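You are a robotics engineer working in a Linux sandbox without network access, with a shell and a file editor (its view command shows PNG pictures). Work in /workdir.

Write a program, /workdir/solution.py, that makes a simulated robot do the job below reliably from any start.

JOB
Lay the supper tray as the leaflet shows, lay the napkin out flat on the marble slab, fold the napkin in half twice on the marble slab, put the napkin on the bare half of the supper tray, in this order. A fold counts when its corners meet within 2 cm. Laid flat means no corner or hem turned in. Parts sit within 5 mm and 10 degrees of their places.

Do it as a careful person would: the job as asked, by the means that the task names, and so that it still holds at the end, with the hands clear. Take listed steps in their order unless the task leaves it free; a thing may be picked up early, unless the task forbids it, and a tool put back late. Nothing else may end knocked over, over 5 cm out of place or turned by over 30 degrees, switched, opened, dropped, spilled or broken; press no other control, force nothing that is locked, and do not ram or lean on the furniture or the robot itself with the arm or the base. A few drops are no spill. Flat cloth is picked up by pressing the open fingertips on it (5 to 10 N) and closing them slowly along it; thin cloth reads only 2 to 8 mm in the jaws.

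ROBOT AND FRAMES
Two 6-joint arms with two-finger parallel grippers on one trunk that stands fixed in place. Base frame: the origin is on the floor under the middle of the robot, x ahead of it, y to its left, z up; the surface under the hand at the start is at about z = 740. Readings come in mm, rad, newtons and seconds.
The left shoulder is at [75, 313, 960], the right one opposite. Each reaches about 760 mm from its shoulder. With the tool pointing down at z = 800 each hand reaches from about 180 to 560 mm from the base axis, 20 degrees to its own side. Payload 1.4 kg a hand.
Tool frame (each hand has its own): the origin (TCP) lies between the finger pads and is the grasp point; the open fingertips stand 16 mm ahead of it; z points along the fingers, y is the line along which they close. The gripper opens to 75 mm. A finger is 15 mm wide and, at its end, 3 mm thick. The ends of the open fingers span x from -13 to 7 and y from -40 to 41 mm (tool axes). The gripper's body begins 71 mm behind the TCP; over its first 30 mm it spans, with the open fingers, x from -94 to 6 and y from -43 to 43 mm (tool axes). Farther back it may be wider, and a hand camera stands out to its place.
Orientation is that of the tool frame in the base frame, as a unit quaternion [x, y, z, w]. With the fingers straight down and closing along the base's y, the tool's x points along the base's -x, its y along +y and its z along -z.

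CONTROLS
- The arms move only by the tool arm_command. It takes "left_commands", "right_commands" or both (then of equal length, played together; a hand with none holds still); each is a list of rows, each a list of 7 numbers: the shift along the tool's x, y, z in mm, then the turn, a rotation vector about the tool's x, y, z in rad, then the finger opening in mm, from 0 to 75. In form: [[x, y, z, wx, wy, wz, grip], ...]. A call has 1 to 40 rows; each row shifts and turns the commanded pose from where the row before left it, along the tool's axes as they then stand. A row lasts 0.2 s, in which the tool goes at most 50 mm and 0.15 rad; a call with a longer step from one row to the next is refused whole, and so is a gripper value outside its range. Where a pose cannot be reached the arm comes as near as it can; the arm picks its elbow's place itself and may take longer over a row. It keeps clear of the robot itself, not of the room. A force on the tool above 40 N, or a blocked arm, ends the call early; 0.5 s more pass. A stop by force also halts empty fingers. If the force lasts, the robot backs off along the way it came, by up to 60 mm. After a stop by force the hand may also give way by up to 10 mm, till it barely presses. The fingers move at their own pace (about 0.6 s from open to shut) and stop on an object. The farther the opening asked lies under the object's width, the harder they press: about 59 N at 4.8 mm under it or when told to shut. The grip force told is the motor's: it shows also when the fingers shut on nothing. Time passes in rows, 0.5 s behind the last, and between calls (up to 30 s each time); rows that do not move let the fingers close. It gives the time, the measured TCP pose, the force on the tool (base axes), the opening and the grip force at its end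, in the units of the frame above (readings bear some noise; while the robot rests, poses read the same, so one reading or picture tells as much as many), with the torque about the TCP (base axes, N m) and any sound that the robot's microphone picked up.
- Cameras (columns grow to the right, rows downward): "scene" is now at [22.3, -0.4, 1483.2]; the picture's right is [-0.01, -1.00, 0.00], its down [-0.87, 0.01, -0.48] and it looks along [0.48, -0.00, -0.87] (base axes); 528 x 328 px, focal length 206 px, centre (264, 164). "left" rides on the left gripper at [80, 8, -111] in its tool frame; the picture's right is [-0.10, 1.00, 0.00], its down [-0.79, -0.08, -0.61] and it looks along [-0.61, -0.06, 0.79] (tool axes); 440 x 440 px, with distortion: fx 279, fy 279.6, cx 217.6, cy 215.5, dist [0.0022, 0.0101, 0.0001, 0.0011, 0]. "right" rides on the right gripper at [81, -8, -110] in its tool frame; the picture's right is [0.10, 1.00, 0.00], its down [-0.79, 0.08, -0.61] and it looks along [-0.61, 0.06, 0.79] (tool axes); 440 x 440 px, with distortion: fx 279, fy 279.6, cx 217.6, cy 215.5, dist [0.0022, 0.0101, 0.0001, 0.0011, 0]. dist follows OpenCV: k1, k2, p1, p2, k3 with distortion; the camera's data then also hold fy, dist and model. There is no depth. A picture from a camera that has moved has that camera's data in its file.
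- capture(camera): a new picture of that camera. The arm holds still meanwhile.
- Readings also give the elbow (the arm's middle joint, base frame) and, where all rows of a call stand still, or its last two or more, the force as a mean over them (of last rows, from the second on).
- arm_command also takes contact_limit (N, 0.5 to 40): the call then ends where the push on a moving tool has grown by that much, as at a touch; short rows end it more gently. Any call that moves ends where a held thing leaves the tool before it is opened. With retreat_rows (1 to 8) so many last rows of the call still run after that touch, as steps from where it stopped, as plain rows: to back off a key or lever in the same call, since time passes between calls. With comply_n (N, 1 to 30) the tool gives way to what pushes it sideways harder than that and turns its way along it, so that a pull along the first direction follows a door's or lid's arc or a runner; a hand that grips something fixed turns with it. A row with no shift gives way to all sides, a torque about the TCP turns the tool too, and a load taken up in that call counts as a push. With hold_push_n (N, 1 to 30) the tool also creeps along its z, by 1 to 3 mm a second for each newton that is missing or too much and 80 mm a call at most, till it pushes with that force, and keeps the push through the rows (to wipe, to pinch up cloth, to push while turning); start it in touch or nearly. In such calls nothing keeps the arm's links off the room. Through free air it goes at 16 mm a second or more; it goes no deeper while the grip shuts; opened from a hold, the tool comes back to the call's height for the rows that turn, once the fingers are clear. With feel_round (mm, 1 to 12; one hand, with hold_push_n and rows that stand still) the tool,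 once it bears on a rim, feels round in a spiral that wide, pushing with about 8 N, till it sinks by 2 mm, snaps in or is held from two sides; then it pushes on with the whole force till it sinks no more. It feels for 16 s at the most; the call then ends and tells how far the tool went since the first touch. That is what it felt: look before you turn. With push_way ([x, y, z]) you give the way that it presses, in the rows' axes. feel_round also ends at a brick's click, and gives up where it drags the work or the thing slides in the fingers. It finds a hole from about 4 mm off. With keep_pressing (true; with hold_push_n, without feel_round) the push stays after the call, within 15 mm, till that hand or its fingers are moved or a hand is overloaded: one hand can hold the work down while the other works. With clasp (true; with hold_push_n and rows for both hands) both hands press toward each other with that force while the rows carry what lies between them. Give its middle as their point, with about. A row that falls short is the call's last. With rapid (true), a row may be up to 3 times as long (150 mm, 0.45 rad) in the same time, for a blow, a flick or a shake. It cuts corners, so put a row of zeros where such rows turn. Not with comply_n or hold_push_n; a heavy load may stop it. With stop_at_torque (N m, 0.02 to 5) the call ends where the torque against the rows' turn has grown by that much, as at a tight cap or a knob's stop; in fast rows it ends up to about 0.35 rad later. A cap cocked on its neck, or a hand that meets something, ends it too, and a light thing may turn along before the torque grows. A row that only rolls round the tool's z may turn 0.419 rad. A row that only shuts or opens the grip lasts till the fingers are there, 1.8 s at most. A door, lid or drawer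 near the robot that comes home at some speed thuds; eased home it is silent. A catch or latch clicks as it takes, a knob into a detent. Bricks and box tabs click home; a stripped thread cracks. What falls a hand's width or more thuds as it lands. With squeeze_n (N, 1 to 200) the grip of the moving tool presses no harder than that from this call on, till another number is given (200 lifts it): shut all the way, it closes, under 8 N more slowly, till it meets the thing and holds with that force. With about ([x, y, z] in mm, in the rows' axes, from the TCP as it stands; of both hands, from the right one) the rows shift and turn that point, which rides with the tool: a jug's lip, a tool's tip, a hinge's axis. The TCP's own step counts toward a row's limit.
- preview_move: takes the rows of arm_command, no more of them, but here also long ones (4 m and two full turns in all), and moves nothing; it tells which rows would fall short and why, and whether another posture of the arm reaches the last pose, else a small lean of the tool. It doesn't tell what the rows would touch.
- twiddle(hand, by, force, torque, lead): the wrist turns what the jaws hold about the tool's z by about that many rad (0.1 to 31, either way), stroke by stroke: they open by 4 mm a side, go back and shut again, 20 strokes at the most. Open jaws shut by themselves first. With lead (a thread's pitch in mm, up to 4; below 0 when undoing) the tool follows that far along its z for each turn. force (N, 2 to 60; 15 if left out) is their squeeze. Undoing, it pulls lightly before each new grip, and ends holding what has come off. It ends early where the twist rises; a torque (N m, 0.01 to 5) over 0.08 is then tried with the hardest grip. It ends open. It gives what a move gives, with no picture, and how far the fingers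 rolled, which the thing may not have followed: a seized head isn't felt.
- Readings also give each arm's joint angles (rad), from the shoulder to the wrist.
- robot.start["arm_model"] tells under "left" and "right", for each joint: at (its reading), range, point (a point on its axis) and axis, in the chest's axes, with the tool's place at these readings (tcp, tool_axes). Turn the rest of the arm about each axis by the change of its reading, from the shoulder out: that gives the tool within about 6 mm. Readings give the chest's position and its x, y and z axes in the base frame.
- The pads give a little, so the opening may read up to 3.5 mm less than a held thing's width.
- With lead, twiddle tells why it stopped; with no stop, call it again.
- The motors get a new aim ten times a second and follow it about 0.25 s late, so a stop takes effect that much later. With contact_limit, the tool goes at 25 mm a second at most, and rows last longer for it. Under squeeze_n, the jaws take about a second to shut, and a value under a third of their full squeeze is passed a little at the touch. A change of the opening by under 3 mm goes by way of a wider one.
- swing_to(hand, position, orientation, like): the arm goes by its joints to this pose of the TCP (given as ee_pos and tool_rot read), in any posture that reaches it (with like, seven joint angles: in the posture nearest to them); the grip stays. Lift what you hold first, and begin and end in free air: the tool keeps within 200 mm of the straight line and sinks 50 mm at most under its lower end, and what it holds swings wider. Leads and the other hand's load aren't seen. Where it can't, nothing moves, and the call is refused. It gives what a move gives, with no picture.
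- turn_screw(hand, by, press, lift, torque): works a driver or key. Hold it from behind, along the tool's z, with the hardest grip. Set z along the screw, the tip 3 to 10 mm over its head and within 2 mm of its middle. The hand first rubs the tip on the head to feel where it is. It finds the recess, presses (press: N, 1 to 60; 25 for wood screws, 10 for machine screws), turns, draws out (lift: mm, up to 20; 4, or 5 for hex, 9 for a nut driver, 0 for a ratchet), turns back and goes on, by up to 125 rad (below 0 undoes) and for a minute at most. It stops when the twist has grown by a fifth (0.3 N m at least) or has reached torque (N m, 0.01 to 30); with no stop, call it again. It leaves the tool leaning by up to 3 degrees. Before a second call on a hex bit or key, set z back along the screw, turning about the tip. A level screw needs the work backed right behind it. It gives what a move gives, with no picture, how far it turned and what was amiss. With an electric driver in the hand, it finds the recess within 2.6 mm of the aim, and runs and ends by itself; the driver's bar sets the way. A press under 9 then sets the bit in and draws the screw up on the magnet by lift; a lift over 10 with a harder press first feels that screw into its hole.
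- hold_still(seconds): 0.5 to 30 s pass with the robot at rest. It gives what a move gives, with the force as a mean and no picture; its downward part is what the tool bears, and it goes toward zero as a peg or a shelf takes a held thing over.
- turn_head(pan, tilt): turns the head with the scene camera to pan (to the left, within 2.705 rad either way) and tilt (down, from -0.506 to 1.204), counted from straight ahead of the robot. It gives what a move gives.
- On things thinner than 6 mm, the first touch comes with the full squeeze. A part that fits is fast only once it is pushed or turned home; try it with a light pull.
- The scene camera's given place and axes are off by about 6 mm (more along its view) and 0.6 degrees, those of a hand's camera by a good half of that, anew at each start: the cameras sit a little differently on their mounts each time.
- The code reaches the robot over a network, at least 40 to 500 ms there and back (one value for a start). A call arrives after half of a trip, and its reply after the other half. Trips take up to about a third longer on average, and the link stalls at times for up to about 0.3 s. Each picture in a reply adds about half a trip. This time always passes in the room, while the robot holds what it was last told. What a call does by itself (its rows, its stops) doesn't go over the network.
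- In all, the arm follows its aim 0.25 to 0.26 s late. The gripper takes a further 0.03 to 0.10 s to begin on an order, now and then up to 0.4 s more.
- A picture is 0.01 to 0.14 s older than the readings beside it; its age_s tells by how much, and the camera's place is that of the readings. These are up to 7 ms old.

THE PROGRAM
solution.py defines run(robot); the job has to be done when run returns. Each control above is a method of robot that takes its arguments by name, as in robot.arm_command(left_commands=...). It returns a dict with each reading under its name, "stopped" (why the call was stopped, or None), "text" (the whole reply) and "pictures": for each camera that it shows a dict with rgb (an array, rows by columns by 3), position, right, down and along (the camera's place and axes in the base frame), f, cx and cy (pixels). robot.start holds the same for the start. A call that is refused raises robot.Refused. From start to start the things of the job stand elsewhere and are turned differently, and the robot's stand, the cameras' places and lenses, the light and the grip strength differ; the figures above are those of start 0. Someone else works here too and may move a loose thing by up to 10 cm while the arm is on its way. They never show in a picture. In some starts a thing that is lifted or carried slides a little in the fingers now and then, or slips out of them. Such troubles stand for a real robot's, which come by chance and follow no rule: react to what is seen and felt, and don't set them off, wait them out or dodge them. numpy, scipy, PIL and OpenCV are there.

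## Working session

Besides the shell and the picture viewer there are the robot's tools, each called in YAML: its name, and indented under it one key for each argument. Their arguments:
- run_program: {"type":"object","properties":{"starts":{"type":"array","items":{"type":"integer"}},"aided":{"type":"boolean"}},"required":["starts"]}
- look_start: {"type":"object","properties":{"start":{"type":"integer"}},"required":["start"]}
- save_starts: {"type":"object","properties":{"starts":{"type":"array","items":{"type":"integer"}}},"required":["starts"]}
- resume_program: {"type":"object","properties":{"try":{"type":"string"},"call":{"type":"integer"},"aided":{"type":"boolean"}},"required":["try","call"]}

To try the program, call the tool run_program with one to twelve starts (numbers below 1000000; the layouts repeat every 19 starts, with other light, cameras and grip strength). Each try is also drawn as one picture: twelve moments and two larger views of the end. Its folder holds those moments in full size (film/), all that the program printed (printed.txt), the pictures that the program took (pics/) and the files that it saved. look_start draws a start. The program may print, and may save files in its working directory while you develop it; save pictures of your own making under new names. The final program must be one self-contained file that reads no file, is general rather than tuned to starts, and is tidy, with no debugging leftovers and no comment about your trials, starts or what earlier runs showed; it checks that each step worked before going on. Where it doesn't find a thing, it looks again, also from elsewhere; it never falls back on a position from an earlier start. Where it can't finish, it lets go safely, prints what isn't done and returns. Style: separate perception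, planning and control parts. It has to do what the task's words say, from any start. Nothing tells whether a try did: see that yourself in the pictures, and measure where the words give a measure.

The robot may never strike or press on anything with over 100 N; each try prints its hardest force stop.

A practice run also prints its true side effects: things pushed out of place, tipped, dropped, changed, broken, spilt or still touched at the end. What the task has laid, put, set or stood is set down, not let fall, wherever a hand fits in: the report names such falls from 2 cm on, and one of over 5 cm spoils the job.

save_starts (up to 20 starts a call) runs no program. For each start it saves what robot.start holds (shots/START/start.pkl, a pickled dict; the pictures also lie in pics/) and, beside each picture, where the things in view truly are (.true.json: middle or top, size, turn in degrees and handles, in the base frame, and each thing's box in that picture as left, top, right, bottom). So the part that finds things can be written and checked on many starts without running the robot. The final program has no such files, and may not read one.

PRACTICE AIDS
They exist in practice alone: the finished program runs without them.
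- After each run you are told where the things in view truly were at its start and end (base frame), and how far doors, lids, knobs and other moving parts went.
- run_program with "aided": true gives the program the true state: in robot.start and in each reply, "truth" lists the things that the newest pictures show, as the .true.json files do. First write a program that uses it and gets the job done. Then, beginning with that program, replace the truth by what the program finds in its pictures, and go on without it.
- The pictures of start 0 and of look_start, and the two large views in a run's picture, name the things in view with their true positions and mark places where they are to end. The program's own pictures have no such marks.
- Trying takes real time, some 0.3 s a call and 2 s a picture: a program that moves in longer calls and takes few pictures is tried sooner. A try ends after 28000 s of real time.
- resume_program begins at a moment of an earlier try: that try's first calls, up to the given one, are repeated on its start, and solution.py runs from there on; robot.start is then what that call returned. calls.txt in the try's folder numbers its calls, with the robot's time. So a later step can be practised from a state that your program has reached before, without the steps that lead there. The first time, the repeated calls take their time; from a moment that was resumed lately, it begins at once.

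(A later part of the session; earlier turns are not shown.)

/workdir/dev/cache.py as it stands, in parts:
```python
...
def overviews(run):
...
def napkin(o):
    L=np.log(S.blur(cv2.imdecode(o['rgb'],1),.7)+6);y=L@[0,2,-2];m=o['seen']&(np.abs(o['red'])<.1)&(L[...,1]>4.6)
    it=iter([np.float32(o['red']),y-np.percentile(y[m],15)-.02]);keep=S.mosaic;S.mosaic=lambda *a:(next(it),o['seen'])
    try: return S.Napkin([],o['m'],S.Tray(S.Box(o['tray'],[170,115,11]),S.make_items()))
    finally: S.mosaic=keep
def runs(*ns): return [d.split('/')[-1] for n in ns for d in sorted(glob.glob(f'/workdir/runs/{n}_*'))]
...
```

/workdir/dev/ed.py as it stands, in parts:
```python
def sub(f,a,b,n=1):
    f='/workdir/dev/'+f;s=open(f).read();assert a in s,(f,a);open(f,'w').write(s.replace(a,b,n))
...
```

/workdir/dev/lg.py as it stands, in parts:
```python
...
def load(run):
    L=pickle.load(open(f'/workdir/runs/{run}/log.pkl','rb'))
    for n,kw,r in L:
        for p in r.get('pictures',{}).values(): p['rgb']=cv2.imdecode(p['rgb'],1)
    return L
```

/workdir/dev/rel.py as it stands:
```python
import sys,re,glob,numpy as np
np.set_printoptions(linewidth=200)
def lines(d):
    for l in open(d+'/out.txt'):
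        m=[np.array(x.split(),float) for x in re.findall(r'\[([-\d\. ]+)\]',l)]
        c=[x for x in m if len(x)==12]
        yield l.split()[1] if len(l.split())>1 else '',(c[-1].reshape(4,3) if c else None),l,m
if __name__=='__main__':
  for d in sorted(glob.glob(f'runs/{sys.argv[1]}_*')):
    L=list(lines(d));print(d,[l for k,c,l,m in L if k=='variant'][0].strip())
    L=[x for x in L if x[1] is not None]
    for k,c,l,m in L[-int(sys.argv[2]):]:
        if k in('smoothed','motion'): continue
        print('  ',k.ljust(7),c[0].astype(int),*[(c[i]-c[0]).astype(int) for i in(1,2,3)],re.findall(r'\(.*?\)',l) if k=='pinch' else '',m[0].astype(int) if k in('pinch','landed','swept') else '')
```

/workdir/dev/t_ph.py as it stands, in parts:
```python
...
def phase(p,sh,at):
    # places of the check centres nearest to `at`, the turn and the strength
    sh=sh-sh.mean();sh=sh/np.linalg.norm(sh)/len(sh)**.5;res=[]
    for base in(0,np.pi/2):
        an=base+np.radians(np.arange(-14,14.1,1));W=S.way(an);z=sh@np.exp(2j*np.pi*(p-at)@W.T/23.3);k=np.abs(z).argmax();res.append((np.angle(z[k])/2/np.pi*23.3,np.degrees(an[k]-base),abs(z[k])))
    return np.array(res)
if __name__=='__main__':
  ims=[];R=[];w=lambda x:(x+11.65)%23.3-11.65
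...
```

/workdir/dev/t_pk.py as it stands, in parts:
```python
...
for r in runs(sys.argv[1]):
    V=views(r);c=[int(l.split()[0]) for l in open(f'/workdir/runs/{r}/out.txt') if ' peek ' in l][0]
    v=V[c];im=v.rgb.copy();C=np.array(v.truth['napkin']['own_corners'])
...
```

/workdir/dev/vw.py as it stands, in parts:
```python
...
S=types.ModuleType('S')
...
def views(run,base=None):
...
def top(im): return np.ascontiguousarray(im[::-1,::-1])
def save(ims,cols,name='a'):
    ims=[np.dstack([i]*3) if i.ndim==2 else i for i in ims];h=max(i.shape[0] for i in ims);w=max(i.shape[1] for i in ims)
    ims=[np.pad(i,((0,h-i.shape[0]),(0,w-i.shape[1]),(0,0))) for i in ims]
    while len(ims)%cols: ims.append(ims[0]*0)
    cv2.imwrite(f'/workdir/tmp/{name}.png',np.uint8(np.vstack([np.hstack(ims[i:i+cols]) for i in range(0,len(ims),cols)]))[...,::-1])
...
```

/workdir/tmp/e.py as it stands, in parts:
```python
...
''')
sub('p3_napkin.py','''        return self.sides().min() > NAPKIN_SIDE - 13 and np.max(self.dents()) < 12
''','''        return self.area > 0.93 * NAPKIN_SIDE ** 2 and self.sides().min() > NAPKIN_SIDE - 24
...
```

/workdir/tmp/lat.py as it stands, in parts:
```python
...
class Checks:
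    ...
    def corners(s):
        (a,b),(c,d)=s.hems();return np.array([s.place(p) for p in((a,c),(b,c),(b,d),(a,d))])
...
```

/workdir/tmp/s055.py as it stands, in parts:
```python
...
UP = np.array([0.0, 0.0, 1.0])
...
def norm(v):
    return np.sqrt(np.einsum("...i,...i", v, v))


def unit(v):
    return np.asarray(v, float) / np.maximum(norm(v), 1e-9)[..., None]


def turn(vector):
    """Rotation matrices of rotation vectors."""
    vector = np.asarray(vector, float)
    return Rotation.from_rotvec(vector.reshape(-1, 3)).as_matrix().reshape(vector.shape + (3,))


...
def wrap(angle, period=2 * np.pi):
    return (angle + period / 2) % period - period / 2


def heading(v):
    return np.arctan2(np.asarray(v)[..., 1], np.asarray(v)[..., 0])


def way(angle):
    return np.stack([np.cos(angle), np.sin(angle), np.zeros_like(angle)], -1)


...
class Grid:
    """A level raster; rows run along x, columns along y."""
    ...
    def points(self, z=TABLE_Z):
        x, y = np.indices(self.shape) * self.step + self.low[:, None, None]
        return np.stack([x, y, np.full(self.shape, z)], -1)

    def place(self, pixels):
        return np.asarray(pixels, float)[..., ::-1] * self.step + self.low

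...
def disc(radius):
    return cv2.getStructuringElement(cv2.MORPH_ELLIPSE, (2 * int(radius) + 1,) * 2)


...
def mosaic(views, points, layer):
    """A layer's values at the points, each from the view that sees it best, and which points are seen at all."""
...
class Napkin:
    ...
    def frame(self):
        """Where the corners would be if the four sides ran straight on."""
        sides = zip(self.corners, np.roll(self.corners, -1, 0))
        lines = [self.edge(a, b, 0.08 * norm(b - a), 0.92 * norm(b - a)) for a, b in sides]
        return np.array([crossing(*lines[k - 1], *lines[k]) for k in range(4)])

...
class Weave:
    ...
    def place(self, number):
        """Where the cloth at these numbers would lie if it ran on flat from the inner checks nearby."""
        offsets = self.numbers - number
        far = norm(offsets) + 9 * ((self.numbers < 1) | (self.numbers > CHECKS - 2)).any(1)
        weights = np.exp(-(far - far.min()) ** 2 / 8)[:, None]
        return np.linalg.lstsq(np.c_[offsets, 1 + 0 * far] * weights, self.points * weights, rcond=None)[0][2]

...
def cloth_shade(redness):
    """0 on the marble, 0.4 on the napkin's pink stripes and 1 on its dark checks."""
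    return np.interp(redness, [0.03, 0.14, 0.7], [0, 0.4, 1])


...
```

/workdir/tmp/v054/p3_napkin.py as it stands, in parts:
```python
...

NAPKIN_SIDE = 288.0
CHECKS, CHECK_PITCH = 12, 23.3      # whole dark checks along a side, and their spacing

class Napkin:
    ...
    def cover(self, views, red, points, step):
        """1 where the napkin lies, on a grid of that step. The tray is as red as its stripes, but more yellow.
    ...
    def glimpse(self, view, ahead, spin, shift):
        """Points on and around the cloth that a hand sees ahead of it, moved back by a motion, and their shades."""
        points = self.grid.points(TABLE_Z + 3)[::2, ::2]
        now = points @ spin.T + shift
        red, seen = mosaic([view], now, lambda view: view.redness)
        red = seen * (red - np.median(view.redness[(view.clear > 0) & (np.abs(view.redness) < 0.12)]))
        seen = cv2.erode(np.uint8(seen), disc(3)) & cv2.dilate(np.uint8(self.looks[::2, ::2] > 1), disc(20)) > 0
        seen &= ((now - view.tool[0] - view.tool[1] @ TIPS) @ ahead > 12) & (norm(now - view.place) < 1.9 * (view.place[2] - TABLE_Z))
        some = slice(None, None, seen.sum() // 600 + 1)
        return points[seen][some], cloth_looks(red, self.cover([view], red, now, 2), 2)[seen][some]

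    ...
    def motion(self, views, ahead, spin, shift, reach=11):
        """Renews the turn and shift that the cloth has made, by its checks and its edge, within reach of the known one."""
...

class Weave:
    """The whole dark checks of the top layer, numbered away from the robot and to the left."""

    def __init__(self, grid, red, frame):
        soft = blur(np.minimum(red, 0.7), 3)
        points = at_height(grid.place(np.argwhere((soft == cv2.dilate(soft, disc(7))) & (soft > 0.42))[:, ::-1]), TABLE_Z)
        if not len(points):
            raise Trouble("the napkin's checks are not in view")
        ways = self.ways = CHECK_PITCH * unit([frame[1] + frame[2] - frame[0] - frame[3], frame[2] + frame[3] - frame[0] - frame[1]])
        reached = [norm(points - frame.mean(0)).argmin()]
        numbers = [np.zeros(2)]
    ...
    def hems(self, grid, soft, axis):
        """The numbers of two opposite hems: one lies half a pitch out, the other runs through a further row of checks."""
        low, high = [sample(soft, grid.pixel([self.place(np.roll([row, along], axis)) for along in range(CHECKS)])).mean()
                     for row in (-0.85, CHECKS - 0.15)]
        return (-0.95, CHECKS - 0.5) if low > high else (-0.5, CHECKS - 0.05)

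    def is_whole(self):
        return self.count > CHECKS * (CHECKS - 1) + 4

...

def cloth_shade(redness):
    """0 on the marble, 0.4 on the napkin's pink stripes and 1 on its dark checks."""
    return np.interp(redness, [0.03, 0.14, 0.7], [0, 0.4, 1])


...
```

View /workdir/tmp/a.png

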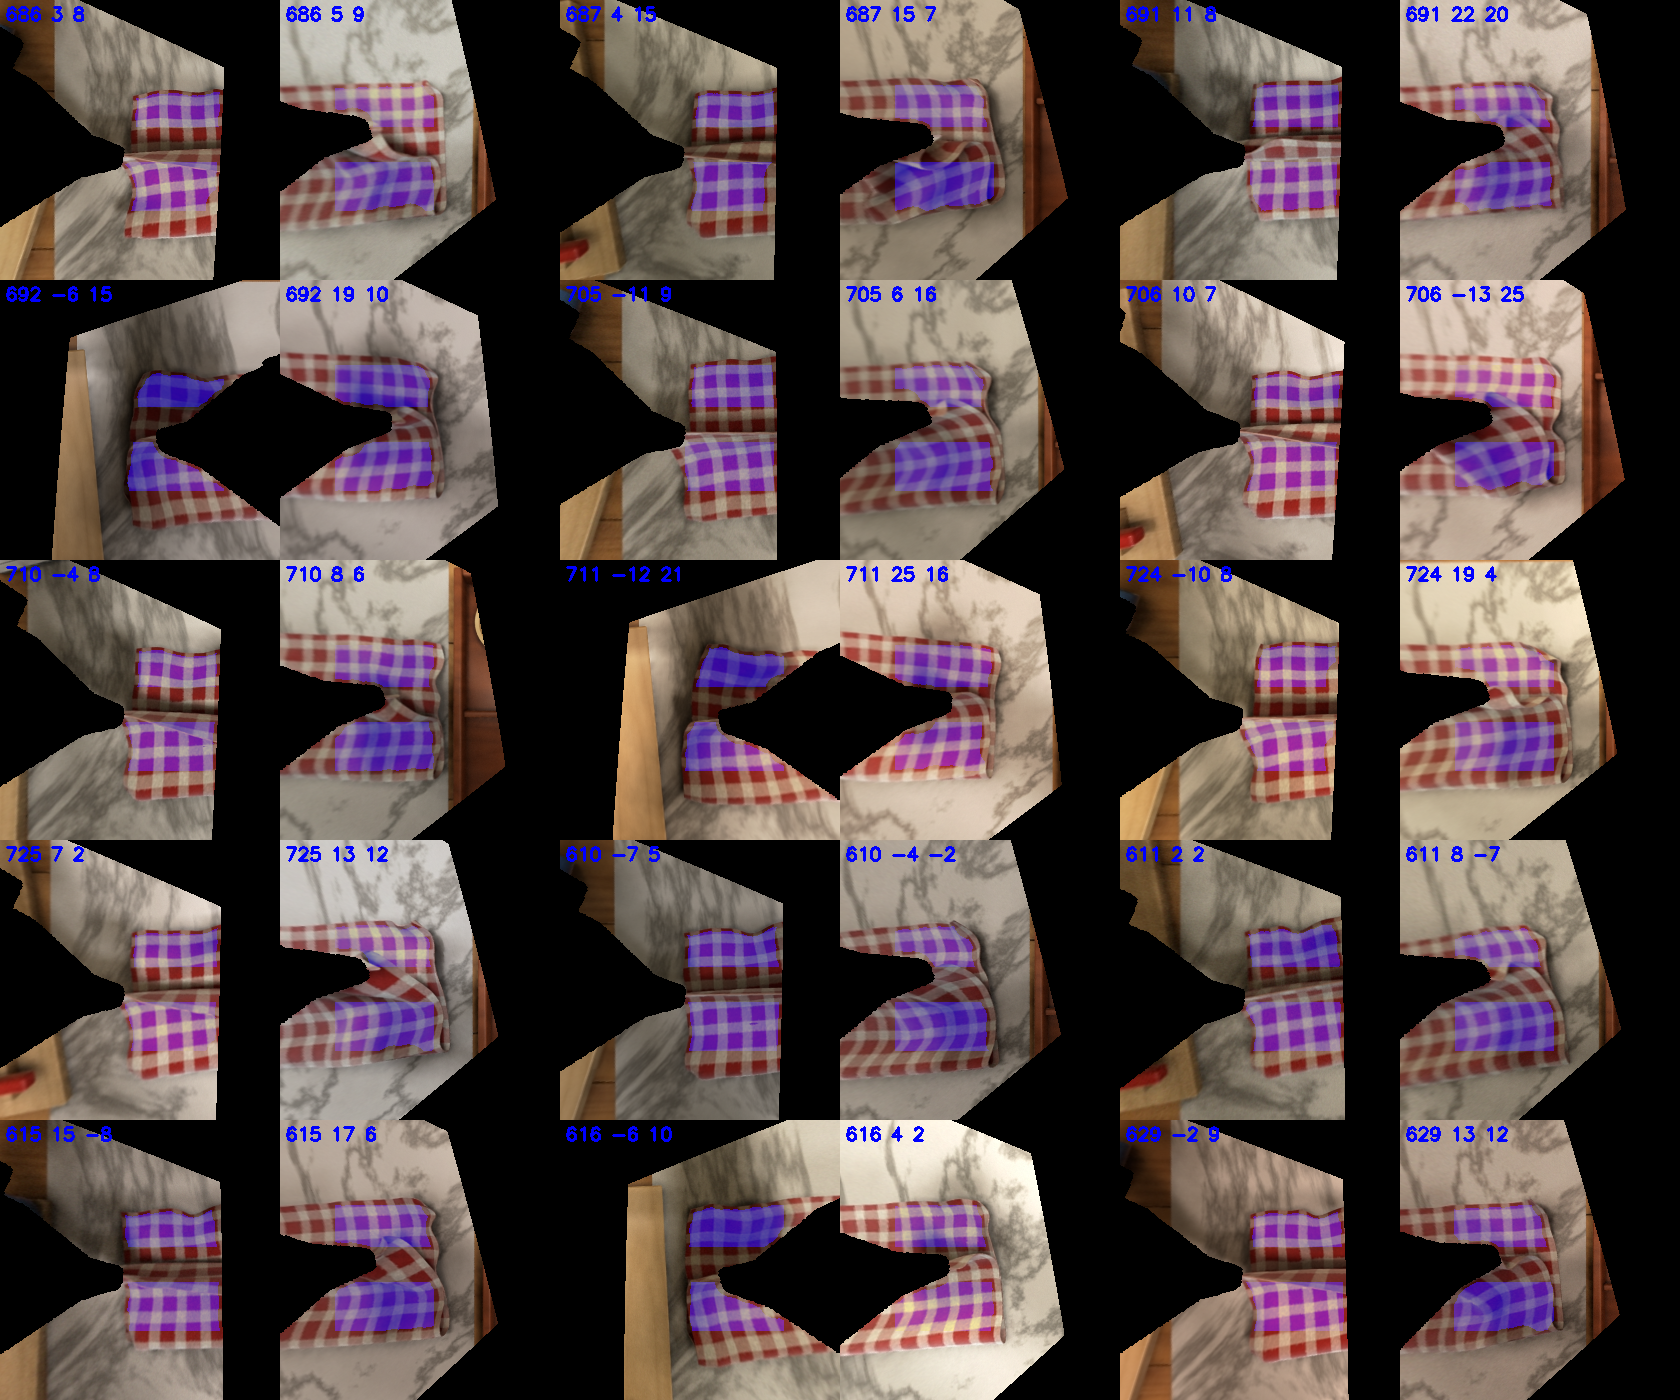

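```bash
cd /workdir; python3 - <<'E'
import numpy as np
g=np.random.default_rng(0);n=40000
def sim(eL,sL,eR,cy,px,py,zc=14,zd=20):
    N=lambda m,s:g.normal(m,s,n)
    AB=np.c_[N(0,eL),N(3,sL),N(0,.1)];CD=np.c_[N(2,eR),N(8,cy),N(0,.1)];p=np.c_[N(0,px),N(0,py),N(0,.1)]
    c=np.stack([-AB/2,AB/2,p+CD/2,p-CD/2],1);c[:,2,2]=zc*g.random(n)**2;c[:,3,2]=zd*g.random(n)**1.3
    d=np.linalg.norm(c[:,:,None]-c[:,None],axis=-1);d2=np.linalg.norm((c[:,:,None]-c[:,None])[...,:2],axis=-1)
    adj=lambda d:np.max([d[:,0,1],d[:,1,2],d[:,2,3],d[:,3,0]],0)
    return [round((x<=20).mean(),2) for x in(d.max((1,2)),d2.max((1,2)),adj(d),adj(d2),np.linalg.norm(c-c.mean(1,keepdims=True),axis=-1).max(1),d.max((1,2))-5,d.max((1,2))-10)]
print('all3d all2d adj3d adj2d centroid  25 30')
print('now  ',*sim(7.4,6,7.5,8,6,9))
print('f1   ',*sim(4,4.5,6,7.5,5.5,8.5))
print('f2   ',*sim(7.4,6,7.5,8,5,5.5))
print('both ',*sim(4,4.5,6,7.5,4.5,5))
print('ideal',*sim(4,4,5,5,4,4))
E
cd dev; cat > t_pk3.py <<'E'
from cache import *
ims=[]
for r in runs(sys.argv[1]):
    V=views(r);c=[int(l.split()[0]) for l in open(f'/workdir/runs/{r}/out.txt') if ' watch ' in l]
    for k in c[-2:]:
        im=V[k].rgb.copy();cv2.putText(im,r[9:],(25,20),0,.6,(0,0,255),2);ims.append(cv2.resize(im[:350],None,fx=.85,fy=.85))
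save(ims[:16],4)
E
python3 t_pk3.py 055
```

```text
all3d all2d adj3d adj2d centroid  25 30
now   0.46 0.63 0.56 0.73 0.98 0.78 0.94
f1    0.58 0.76 0.67 0.83 0.99 0.86 0.97
f2    0.61 0.79 0.69 0.83 0.99 0.89 0.98
both  0.73 0.89 0.78 0.91 1.0 0.95 0.99
ideal 0.84 0.97 0.88 0.98 1.0 0.99 1.0
```

View /workdir/tmp/a.png

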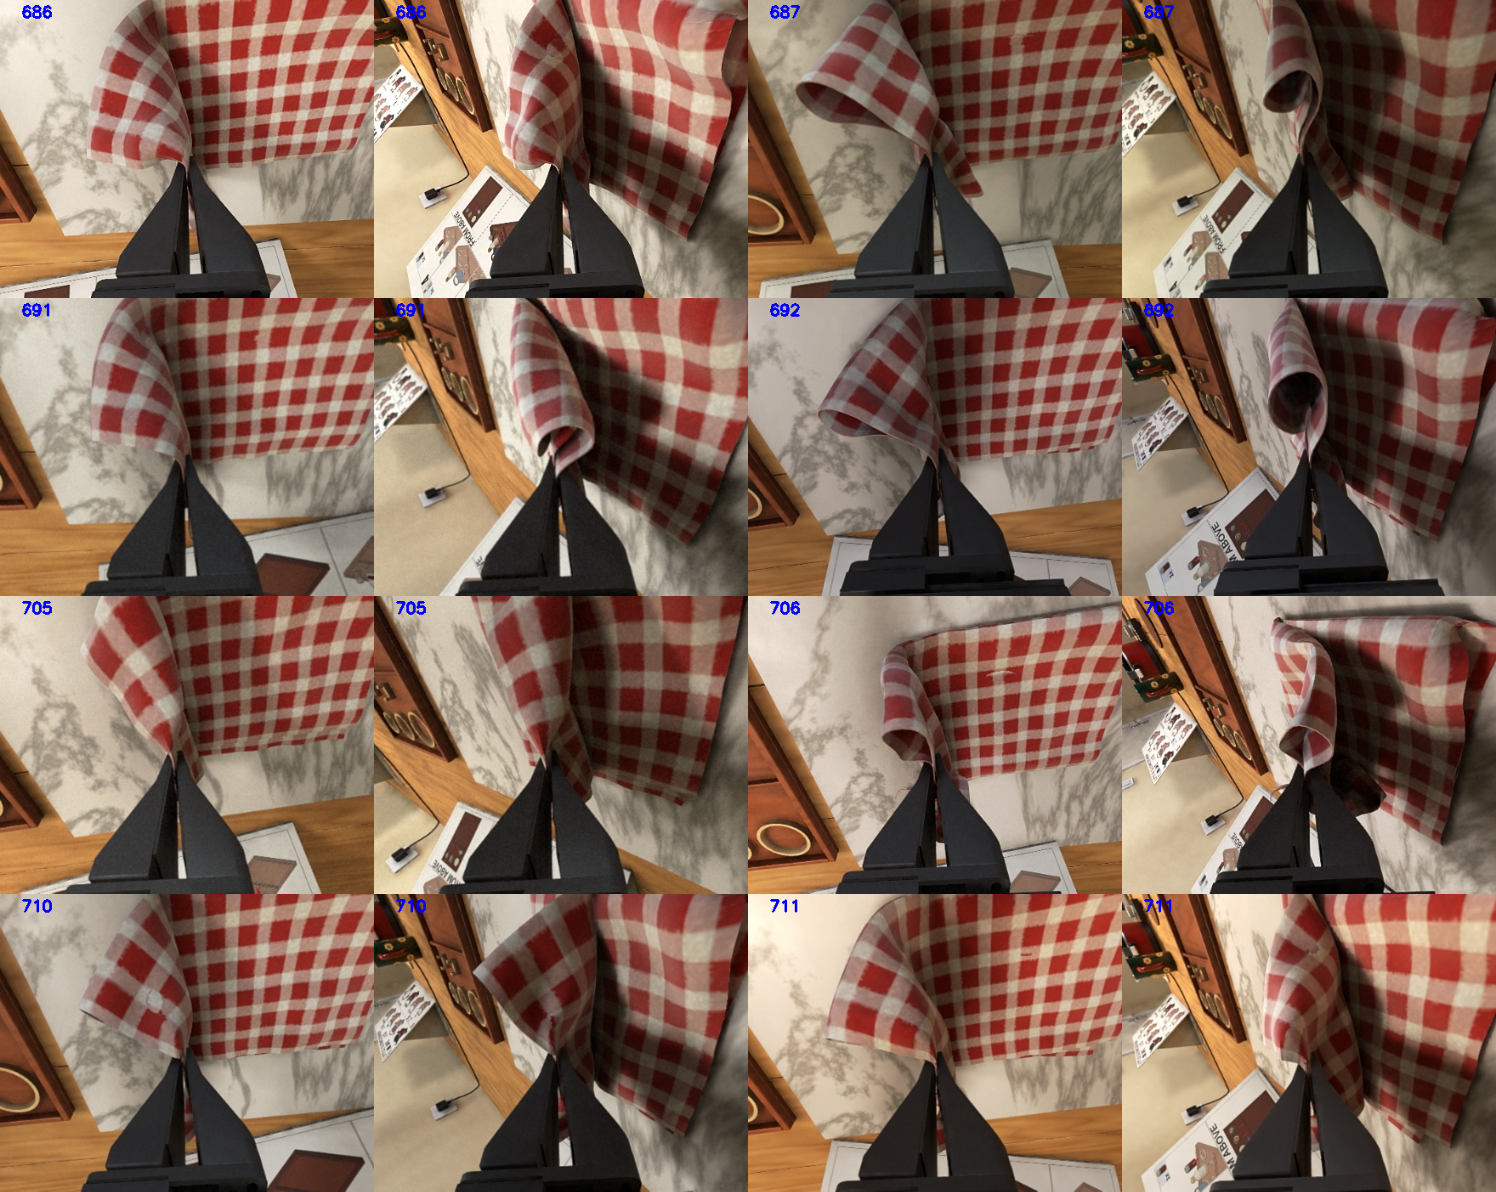

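```bash
cd /workdir/dev; cat > t_pk4.py <<'E'
from cache import *
from rel import lines
from t_ph import phase
def data(ns):
  for r in runs(*ns):
    f=f'/workdir/tmp/pk_{r}.pkl'
    if not os.path.exists(f):
        V=views(r);e={};I=None
        for k,c,l,m in lines('/workdir/runs/'+r):
            if c is not None: C=c
            if k=='STAGE' and 'flat' in l and I is None: I=np.argsort(S.heading(C-C.mean(0))%(2*np.pi))
            if k=='peek': e['peek']=C[I];e['call']=int(l.split()[0]);e['tip']=m[1]+[0,0,740]
            if k=='STAGE' and l.split()[2] not in e: e[l.split()[2]]=C[I]
        O=overviews(r);o=[o for o in O if o['call']<e['call']][-1];N=napkin(o);fl=napkin([o for o in O if o['stage']=='flat'][0]).weave
        e['before']=o['C'][I]-[0,0,740];e['frame']=N.frame();e['cor']=fl.corners
        W=np.array([fl.place(c) for c in fl.corners]);e['off']=((W[2]-e['flat'][0])+(W[0]-e['flat'][2]))/2*[1,1,0]
        for nm,v in(('a',V[e['call']]),('b',V[min(k for k in V if k>e['call'])])):
            g=S.Grid(e['tip']-[130,160,0],e['tip']+[130,100,0]);p=g.points(750)
            red,seen=S.mosaic([v],p,lambda v:v.redness);red=seen*(red-np.median(v.redness[(v.clear>0)&(np.abs(v.redness)<.12)]))
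            e[nm]=dict(p=np.float32(p),eye=v.place,red=np.float32(red),seen=seen,rgb=np.uint8(S.mosaic([v],p,lambda v:v.rgb)[0]))
        pickle.dump(e,open(f,'wb'))
    yield r,pickle.load(open(f,'rb'))
if __name__=='__main__':
  ims=[]
  for r,e in data(sys.argv[1:]):
    for nm in 'ab':
        o=e[nm];im=cv2.resize(top(o['rgb']),None,fx=1.4,fy=1.4);fin=e['ironed']-e['ironed'][:2].mean(0)+e['peek'][:2].mean(0)+e['off']
        for n,c,col in zip('ABCDt',[*fin,e['tip']],[(0,0,255),(0,160,0),(255,255,0),(255,0,255),(0,255,255)]):
            p=tuple(np.int32((o['p'][-1,-1]-c)[1::-1]*1.4).tolist());cv2.circle(im,p,2,col,-1);cv2.putText(im,n,(p[0]+2,p[1]-2),0,.35,col)
        d=fin[2:].mean(0)-fin[:2].mean(0);cv2.putText(im,f'{r[9:]} {d[0]:.0f} {d[1]:.0f}',(3,im.shape[0]-4),0,.6,(0,0,255),2);ims.append(im)
  save(ims,4)
E
python3 t_pk4.py 055
```

```text
(no output)
```

View /workdir/tmp/a.png

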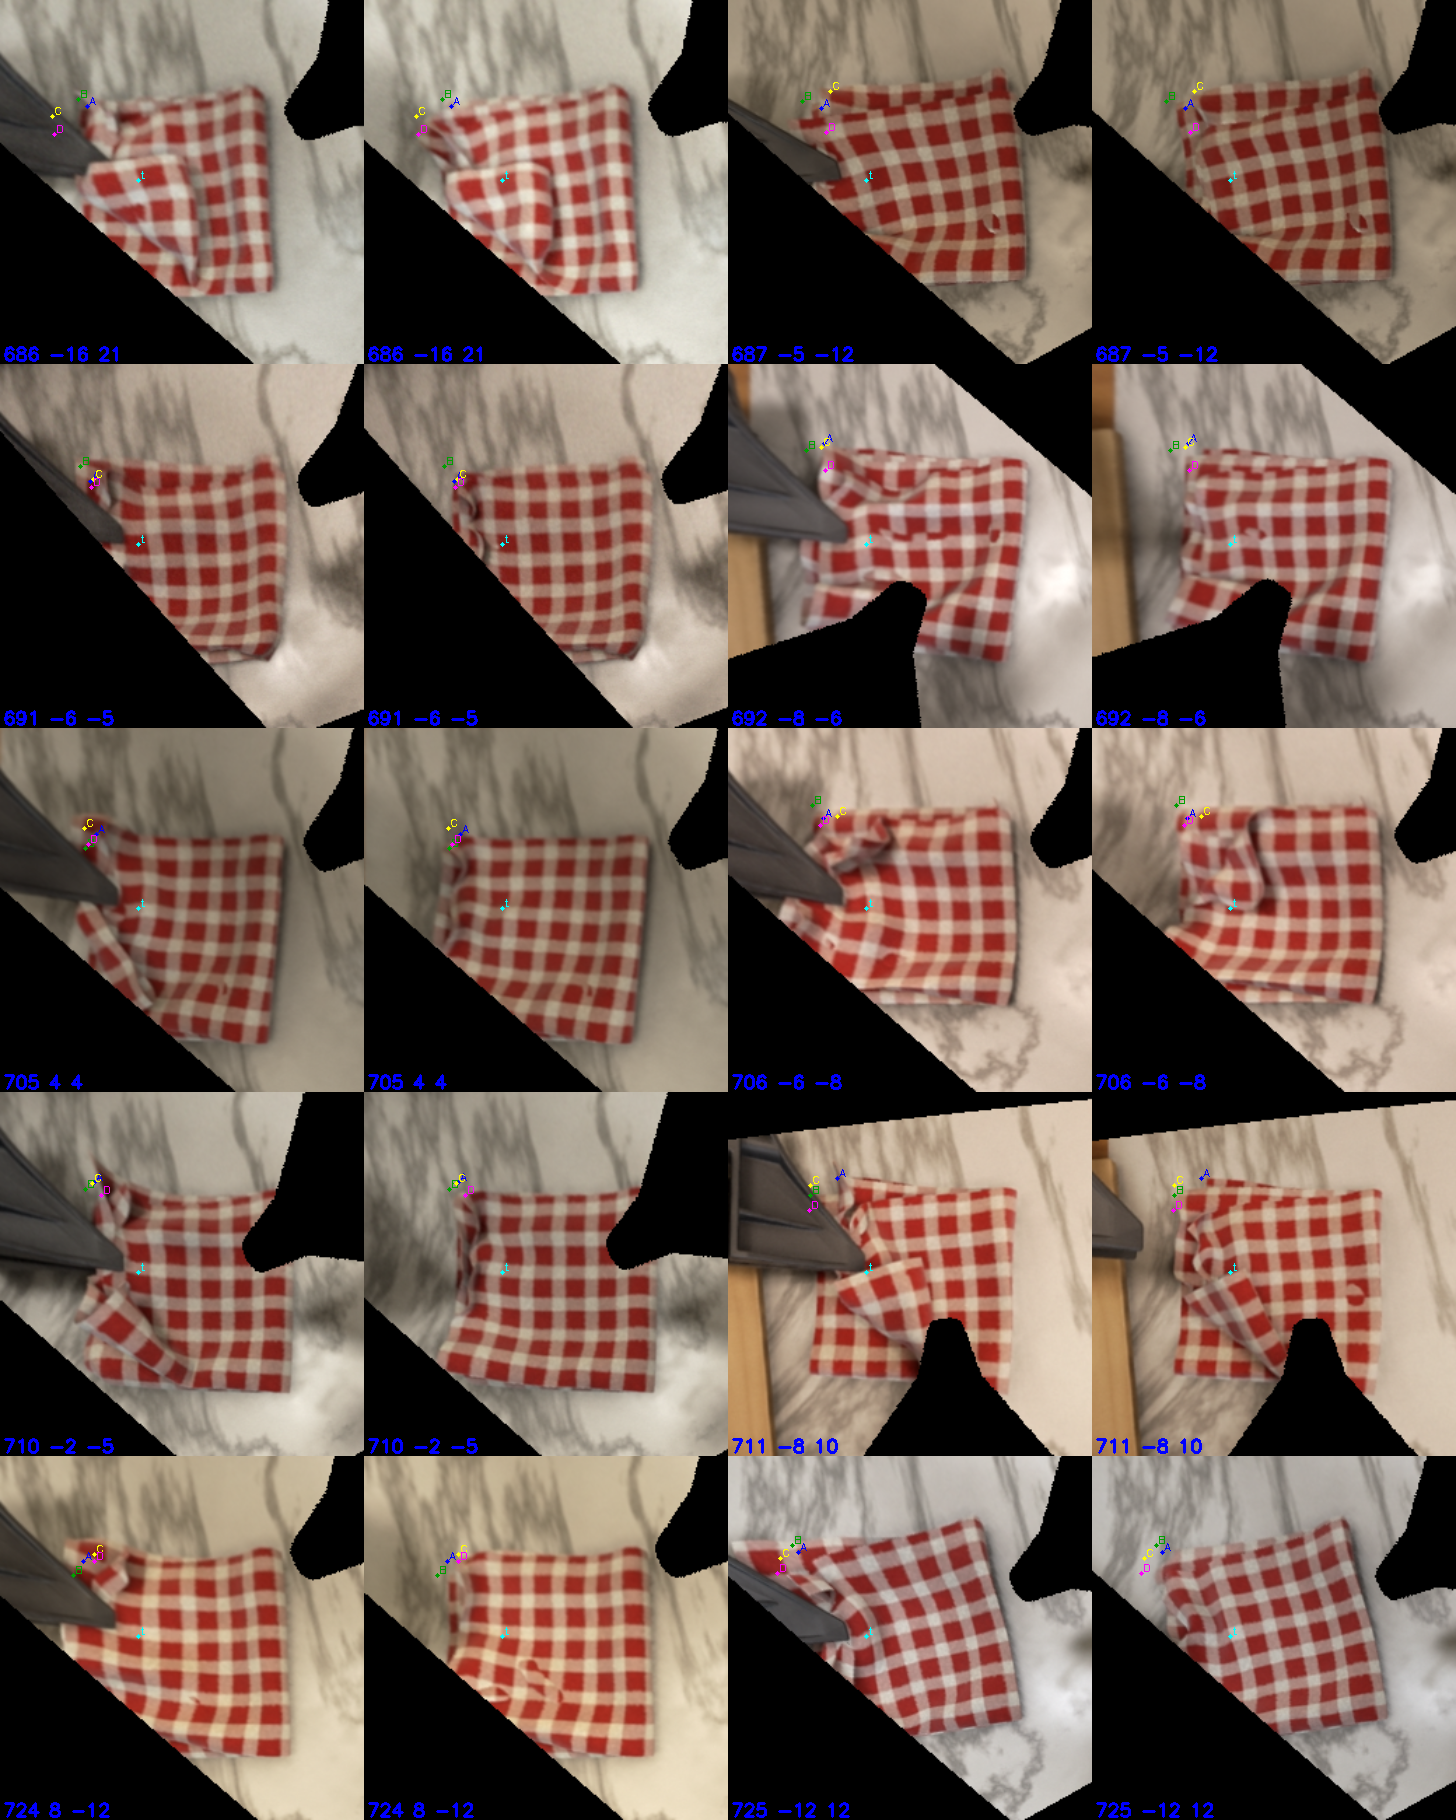

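```bash
cd /workdir/dev; cat > t_pk5.py <<'E'
from t_pk4 import *
w=lambda x:(x+11.65)%23.3-11.65;f=lambda v:''.join(f'{x:5.0f}' for x in v)
print('run      | D-tip true | pred      | res       | mCD-tip    | res   | mCD-mAB   | turn | strength | T')
for r,e in data(sys.argv[1:]):
    o=e['a'];p=o['p'];red=o['red'];tip=e['tip'];d=p-tip
    full=cv2.morphologyEx(np.uint8(red>.1)&cv2.dilate(np.uint8(red>.6),S.disc(14)),cv2.MORPH_CLOSE,S.disc(10))&np.uint8(o['seen']);cover=cv2.erode(full,S.disc(6))>0
    m=cover&(d[...,1]<-8)&(d[...,1]>-85)&(d[...,0]>-10)&(d[...,0]<45);at=tip+[20,-45,0]
    T=phase(p[m],S.cloth_shade(red)[m],at);cor=e['cor']
    fin=e['ironed']-e['ironed'][:2].mean(0)+e['peek'][:2].mean(0)+e['off']
    a=np.radians(T[:,1]);x=20+T[0,0]+(cor[1,0]-11)*23.3;y=-45+T[1,0]-cor[1,1]*23.3
    x-=83*np.sin(a[0]);y+=30*np.sin(a[1]);D=(fin[3]-tip)[:2];pr=D+w(np.array([x,y])-D)
    edge=np.median([d[i,:,1][full[i]>0].min(initial=0) for i in range(130,170)])
    mCD=(fin[2:].mean(0)-tip)[:2]
    print(r[:3],r[9:],'|',f(D),'|',f(pr),'|',f(D-pr),'|',f(mCD),'|',f(mCD-pr),'|',f((fin[2:].mean(0)-fin[:2].mean(0))[:2]),'|',f(T[:,1]),T[:,2].round(2),round(pr[1]-edge),cor[1],f(e['off'][:2]))
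E
python3 t_pk5.py 055
```

```text
run      | D-tip true | pred      | res       | mCD-tip    | res   | mCD-mAB   | turn | strength | T
055 686 |    33   60 |    39   60 |    -6    1 |    39   61 |     0    1 |   -16   21 |    13    7 [0.44 0.21] 152 [11.95 -0.5 ]    -6    7
055 687 |    35   29 |    42   36 |    -8   -7 |    49   27 |     7   -9 |    -5  -12 |     8   14 [0.45 0.44] 145 [11.95 -0.5 ]    -1   -0
055 691 |    41   33 |    39   39 |     2   -6 |    44   33 |     5   -6 |    -6   -5 |     5    6 [0.38 0.47] 143 [11.95 -0.5 ]    -2    3
055 692 |    53   29 |    60   24 |    -7    5 |    61   31 |     1    6 |    -8   -6 |    -1    2 [0.36 0.38] 135 [11.95 -0.5 ]    -0    7
055 705 |    46   36 |    53   38 |    -7   -2 |    52   37 |    -2   -1 |     4    4 |    -1   -3 [0.48 0.38] 140 [11.95 -0.5 ]    -6    9
055 706 |    60   33 |    49   23 |    11   10 |    63   27 |    14    4 |    -6   -8 |    -2    9 [0.43 0.45] 127 [11.95 -0.5 ]    -1   -2
055 710 |    55   26 |    59   34 |    -3   -7 |    59   30 |     1   -4 |    -2   -5 |    -1    3 [0.38 0.46] 111 [11.95 -0.5 ]    -1    3
055 711 |    44   41 |    50   49 |    -6   -8 |    53   41 |     3   -8 |    -8   10 |     4    5 [0.34 0.42] 153 [11.95 -0.5 ]    -3    5
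055 724 |    54   32 |    57   36 |    -3   -5 |    56   32 |    -1   -5 |     8  -12 |     1    3 [0.44 0.44] 138 [11.95 -0.5 ]    -4   10
055 725 |    45   64 |    50   56 |    -5    8 |    50   63 |     1    7 |   -12   12 |    14   14 [0.47 0.4 ] 152 [11.95 -0.5 ]    -3    4
```

```bash
cd /workdir/dev; PYTHONPATH=. python3 - <<'E'
from ed import *
f='p3_napkin.py'
sub(f,"""        red, seen = mosaic([view], now, lambda view: view.redness)
        red = seen * (red - np.median(view.redness[(view.clear > 0) & (np.abs(view.redness) < 0.12)]))
""","""        red, seen = redness_at(view, now)
""")
sub(f,'''def cloth_shade(redness):''','''def redness_at(view, points):
    """How much redder than the marble the points look, and which of them are seen."""
    red, seen = mosaic([view], points, lambda view: view.redness)
    return seen * (red - np.median(view.redness[(view.clear > 0) & (np.abs(view.redness) < 0.12)])), seen


def stripes(places, shades, angle):
    """The best fitting stripes that follow one another at about that angle: how plain they are, their offset and turn."""
    turns = np.radians(np.arange(-16, 17))
    waves = unit(shades - shades.mean()) @ np.exp(2j * np.pi * places @ way(angle + turns).T / CHECK_PITCH) / len(shades) ** 0.5
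    best = np.abs(waves).argmax()
    return abs(waves[best]), np.angle(waves[best]) / (2 * np.pi) * CHECK_PITCH, turns[best]


def cloth_shade(redness):''')
sub(f,'''

class Weave:''','''
    def overshoot(self, view, corner, forward, side, margins):
        """How far forward and to the left of a lower corner the held layer's corner would end; None if that isn't plain.

        side is 1 for a left corner, -1 for a right one; margins lie between the last checks and the two hems.
        The checks leave whole pitches open; the fold's place and the layer's turn settle these."""
        axes, middle = np.array([forward, np.cross(UP, forward), UP]), np.array([-87, -45 * side, 9])
        local = Grid([-100, -30], [35, 30]).points(0)
        points = corner + (middle + local) @ axes
        red, seen = redness_at(view, points)
        cloth = self.cover([view], red, points, 1)
        inner = (cv2.erode(cloth & seen, disc(5)) > 0) & (local[..., 0] > -35)
        first = cloth.argmax(0)
        first = first[(first > 3) & seen[first - 3, np.arange(len(first))]]
        if inner.sum() < 1500 or len(first) < 15:
            return None
        plain, offsets, turns = np.transpose([stripes(local[inner], cloth_shade(red[inner]), angle) for angle in (0, np.pi / 2)])
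        rough = np.array([2 * (np.median(local[first, 0, 0]) + middle[0] + FOLDED_WIDTH), 100 * turns[1]])
        fine = middle[:2] + offsets + margins * [1, side] - [0, middle[0] * turns[1]]
        self.debug = plain, np.degrees(turns), rough, wrap(fine - rough, CHECK_PITCH)  #D
        return rough + wrap(fine - rough, CHECK_PITCH) if plain.min() > 0.17 else None


class Weave:''')
sub(f,"NAPKIN_SIDE = 288.0\n","NAPKIN_SIDE, FOLDED_WIDTH = 288.0, 141.0\n")
sub(f,'''    def is_whole(self):''','''    def margins(self, corner):
        return CHECK_PITCH * np.abs(self.corners[corner] - np.clip(self.corners[corner], 0, CHECKS - 1))

    def is_whole(self):''')
E
cat > t_os.py <<'E'
from cache import *
from rel import lines
f=lambda v:''.join(f'{x:4.0f}' for x in v)
def load_case(r):
    V=views(r);e={};I=None;W=[];O=overviews(r);out=[]
    fl=[o for o in O if o['stage']=='flat']
    if not fl: return out
    fl=napkin(fl[0]).weave
    for k,c,l,m in lines('/workdir/runs/'+r):
        if c is not None: C=c
        n=int(l.split()[0])
        if k=='STAGE' and 'flat' in l and I is None: I=np.argsort(S.heading(C-C.mean(0))%(2*np.pi))
        if k=='pinch': W=[];pc=n;tip=m[0]
        if k in('watch','peek'): W.append(n)
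        if k=='STAGE' and l.split()[2] not in e and l.split()[2] in('fold1','ironed'):
            st=l.split()[2];e[st]=c=C[I];N=napkin([o for o in O if o['call']<pc][-1])
            if st=='fold1':
                K=np.array([N.weave.place(x) for x in N.weave.corners]);ah=S.unit(K[1]+K[2]-K[0]-K[3]);drag=np.clip((tip[0]+tip[3])/2-215,0,65)+18;vs=[[V[w-1],V[w]] for w in W]
            else: K=N.frame();ah=S.unit(K[3]+K[2]-K[0]-K[1]);drag=9;vs=[[V[w]] for w in W]
            M=[N.motion(vs[0],ah,np.eye(3),-drag*ah,min(7.5+drag/2.4,40))]*2
            for v in vs[:2]: M=[N.motion([x],ah,*m) for x,m in zip(v,M)]
            if st=='fold1':
                for h,(a,b) in enumerate(((1,0),(2,3))): out.append((r,'LR'[h],N,(vs[1][h],M[h][0]@K[2-h]+M[h][1],M[h][0]@ah,1-2*h,fl.margins(3-3*h)),(c[a]-c[b])[:2]))
            else:
                d=c[2:].mean(0)-c[:2].mean(0);out.append((r,'2',N,(vs[2][0],M[0][0]@K[2]+M[0][1],M[0][0]@ah,-1,fl.margins(1)[::-1]),np.array([d[1],-d[0]])))
    return out
R=[]
for r in runs(*sys.argv[1:]):
    if not os.path.exists(f'/workdir/runs/{r}/log.pkl'): continue
    try: cases=load_case(r)
    except IndexError: continue
    for r,k,N,a,t in cases:
        o=N.overshoot(*a)
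        R.append((k,t[0],f'{r[:3]} {r[9:]} {k} true{f(t)} '+('none' if o is None else f'pred{f(o)} res{f(t-o)} | rough{f(N.debug[2])} fine-rough{f(N.debug[3])} turns{f(N.debug[1])} {N.debug[0].round(2)}')))
for x in sorted(R): print(x[2])
E
python3 t_os.py 055
```

```text
055 687 2 true -12   5 pred  -9  10 res  -3  -5 | rough  -6   3 fine-rough  -3   7 turns   9   2 [0.43 0.46]
055 724 2 true -12  -8 pred  -9  -9 res  -3   1 | rough  -8  -3 fine-rough  -1  -5 turns   1  -2 [0.42 0.47]
055 706 2 true  -8   6 pred   4   1 res -12   6 | rough   0  -2 fine-rough   4   2 turns   7  -1 [0.45 0.44]
055 692 2 true  -6   8 pred -20   4 res  14   4 | rough -22   5 fine-rough   2  -1 turns   7   3 [0.38 0.36]
055 691 2 true  -5   6 pred  -5   2 res  -0   4 | rough  -2  -3 fine-rough  -3   6 turns   0  -2 [0.46 0.45]
055 710 2 true  -5   2 pred  -4  -2 res  -1   4 | rough   2  -5 fine-rough  -6   4 turns   0  -3 [0.44 0.43]
055 705 2 true   4  -4 pred   1  -0 res   3  -3 | rough   2   2 fine-rough  -1  -2 turns  -1   1 [0.41 0.44]
055 711 2 true  10   8 pred   8   8 res   2  -0 | rough   0   7 fine-rough   8   1 turns   6   4 [0.45 0.33]
055 725 2 true  12  12 pred  37  12 res -25   0 | rough  26  16 fine-rough  11  -4 turns  15   9 [0.45 0.44]
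055 686 2 true  21  16 pred  19  15 res   2   1 | rough  24  17 fine-rough  -5  -2 turns   0  10 [0.21 0.43]
055 711 L true -12  21 pred -17  18 res   5   3 | rough -22  28 fine-rough   5 -10 turns   7  16 [0.41 0.45]
055 705 L true -11   9 none
055 724 L true -10   8 pred -15  -8 res   5  16 | rough -22 -10 fine-rough   7   3 turns  12  -6 [0.19 0.35]
055 692 L true  -6  15 pred -11  21 res   5  -6 | rough -16  14 fine-rough   5   8 turns   5   8 [0.43 0.45]
055 710 L true  -4   8 pred  -8   3 res   4   5 | rough  -6  -3 fine-rough  -2   7 turns  -1  -2 [0.29 0.32]
055 686 L true   3   8 pred  -2  -0 res   5   8 | rough   0  -2 fine-rough  -2   2 turns   1  -1 [0.28 0.31]
055 687 L true   4  15 pred   0  12 res   4   3 | rough   2  10 fine-rough  -2   2 turns   5   6 [0.24 0.28]
055 725 L true   7   2 pred  -4   4 res  11  -2 | rough   4   0 fine-rough  -8   4 turns   1   0 [0.28 0.3 ]
055 706 L true  10   7 pred  -0  -9 res  10  16 | rough   3  -9 fine-rough  -3  -0 turns   3  -5 [0.33 0.32]
055 691 L true  11   8 pred  16  10 res  -5  -2 | rough  26   0 fine-rough -10  10 turns  -3   0 [0.38 0.31]
055 706 R true -13  25 pred  12  20 res -25   5 | rough  15  23 fine-rough  -3  -3 turns  12  13 [0.41 0.17]
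055 686 R true   5   9 pred  11 -19 res  -6  28 | rough  16 -24 fine-rough  -5   5 turns   4 -14 [0.46 0.32]
055 705 R true   6  16 pred  -3   8 res   9   8 | rough   6  12 fine-rough  -9  -4 turns   5   7 [0.46 0.23]
055 710 R true   8   6 pred   1   2 res   7   4 | rough  -2   2 fine-rough   3   0 turns   8   1 [0.31 0.36]
055 725 R true  13  12 pred   8 -10 res   5  22 | rough  18  -3 fine-rough -10  -6 turns   6  -2 [0.27 0.27]
055 687 R true  15   7 pred  22   1 res  -7   6 | rough  26   2 fine-rough  -4  -1 turns  16   1 [0.24 0.3 ]
055 692 R true  19  10 pred   8  -7 res  11  17 | rough  10  -7 fine-rough  -2  -0 turns   8  -4 [0.41 0.36]
055 724 R true  19   4 pred   3   0 res  16   4 | rough   4  -2 fine-rough  -1   2 turns   5  -1 [0.36 0.3 ]
055 691 R true  22  20 pred  22 -18 res  -0  38 | rough  32 -12 fine-rough -10  -6 turns   5  -7 [0.45 0.35]
055 711 R true  25  16 pred  14   2 res  11  14 | rough  21  -5 fine-rough  -7   7 turns   7  -3 [0.43 0.38]
```

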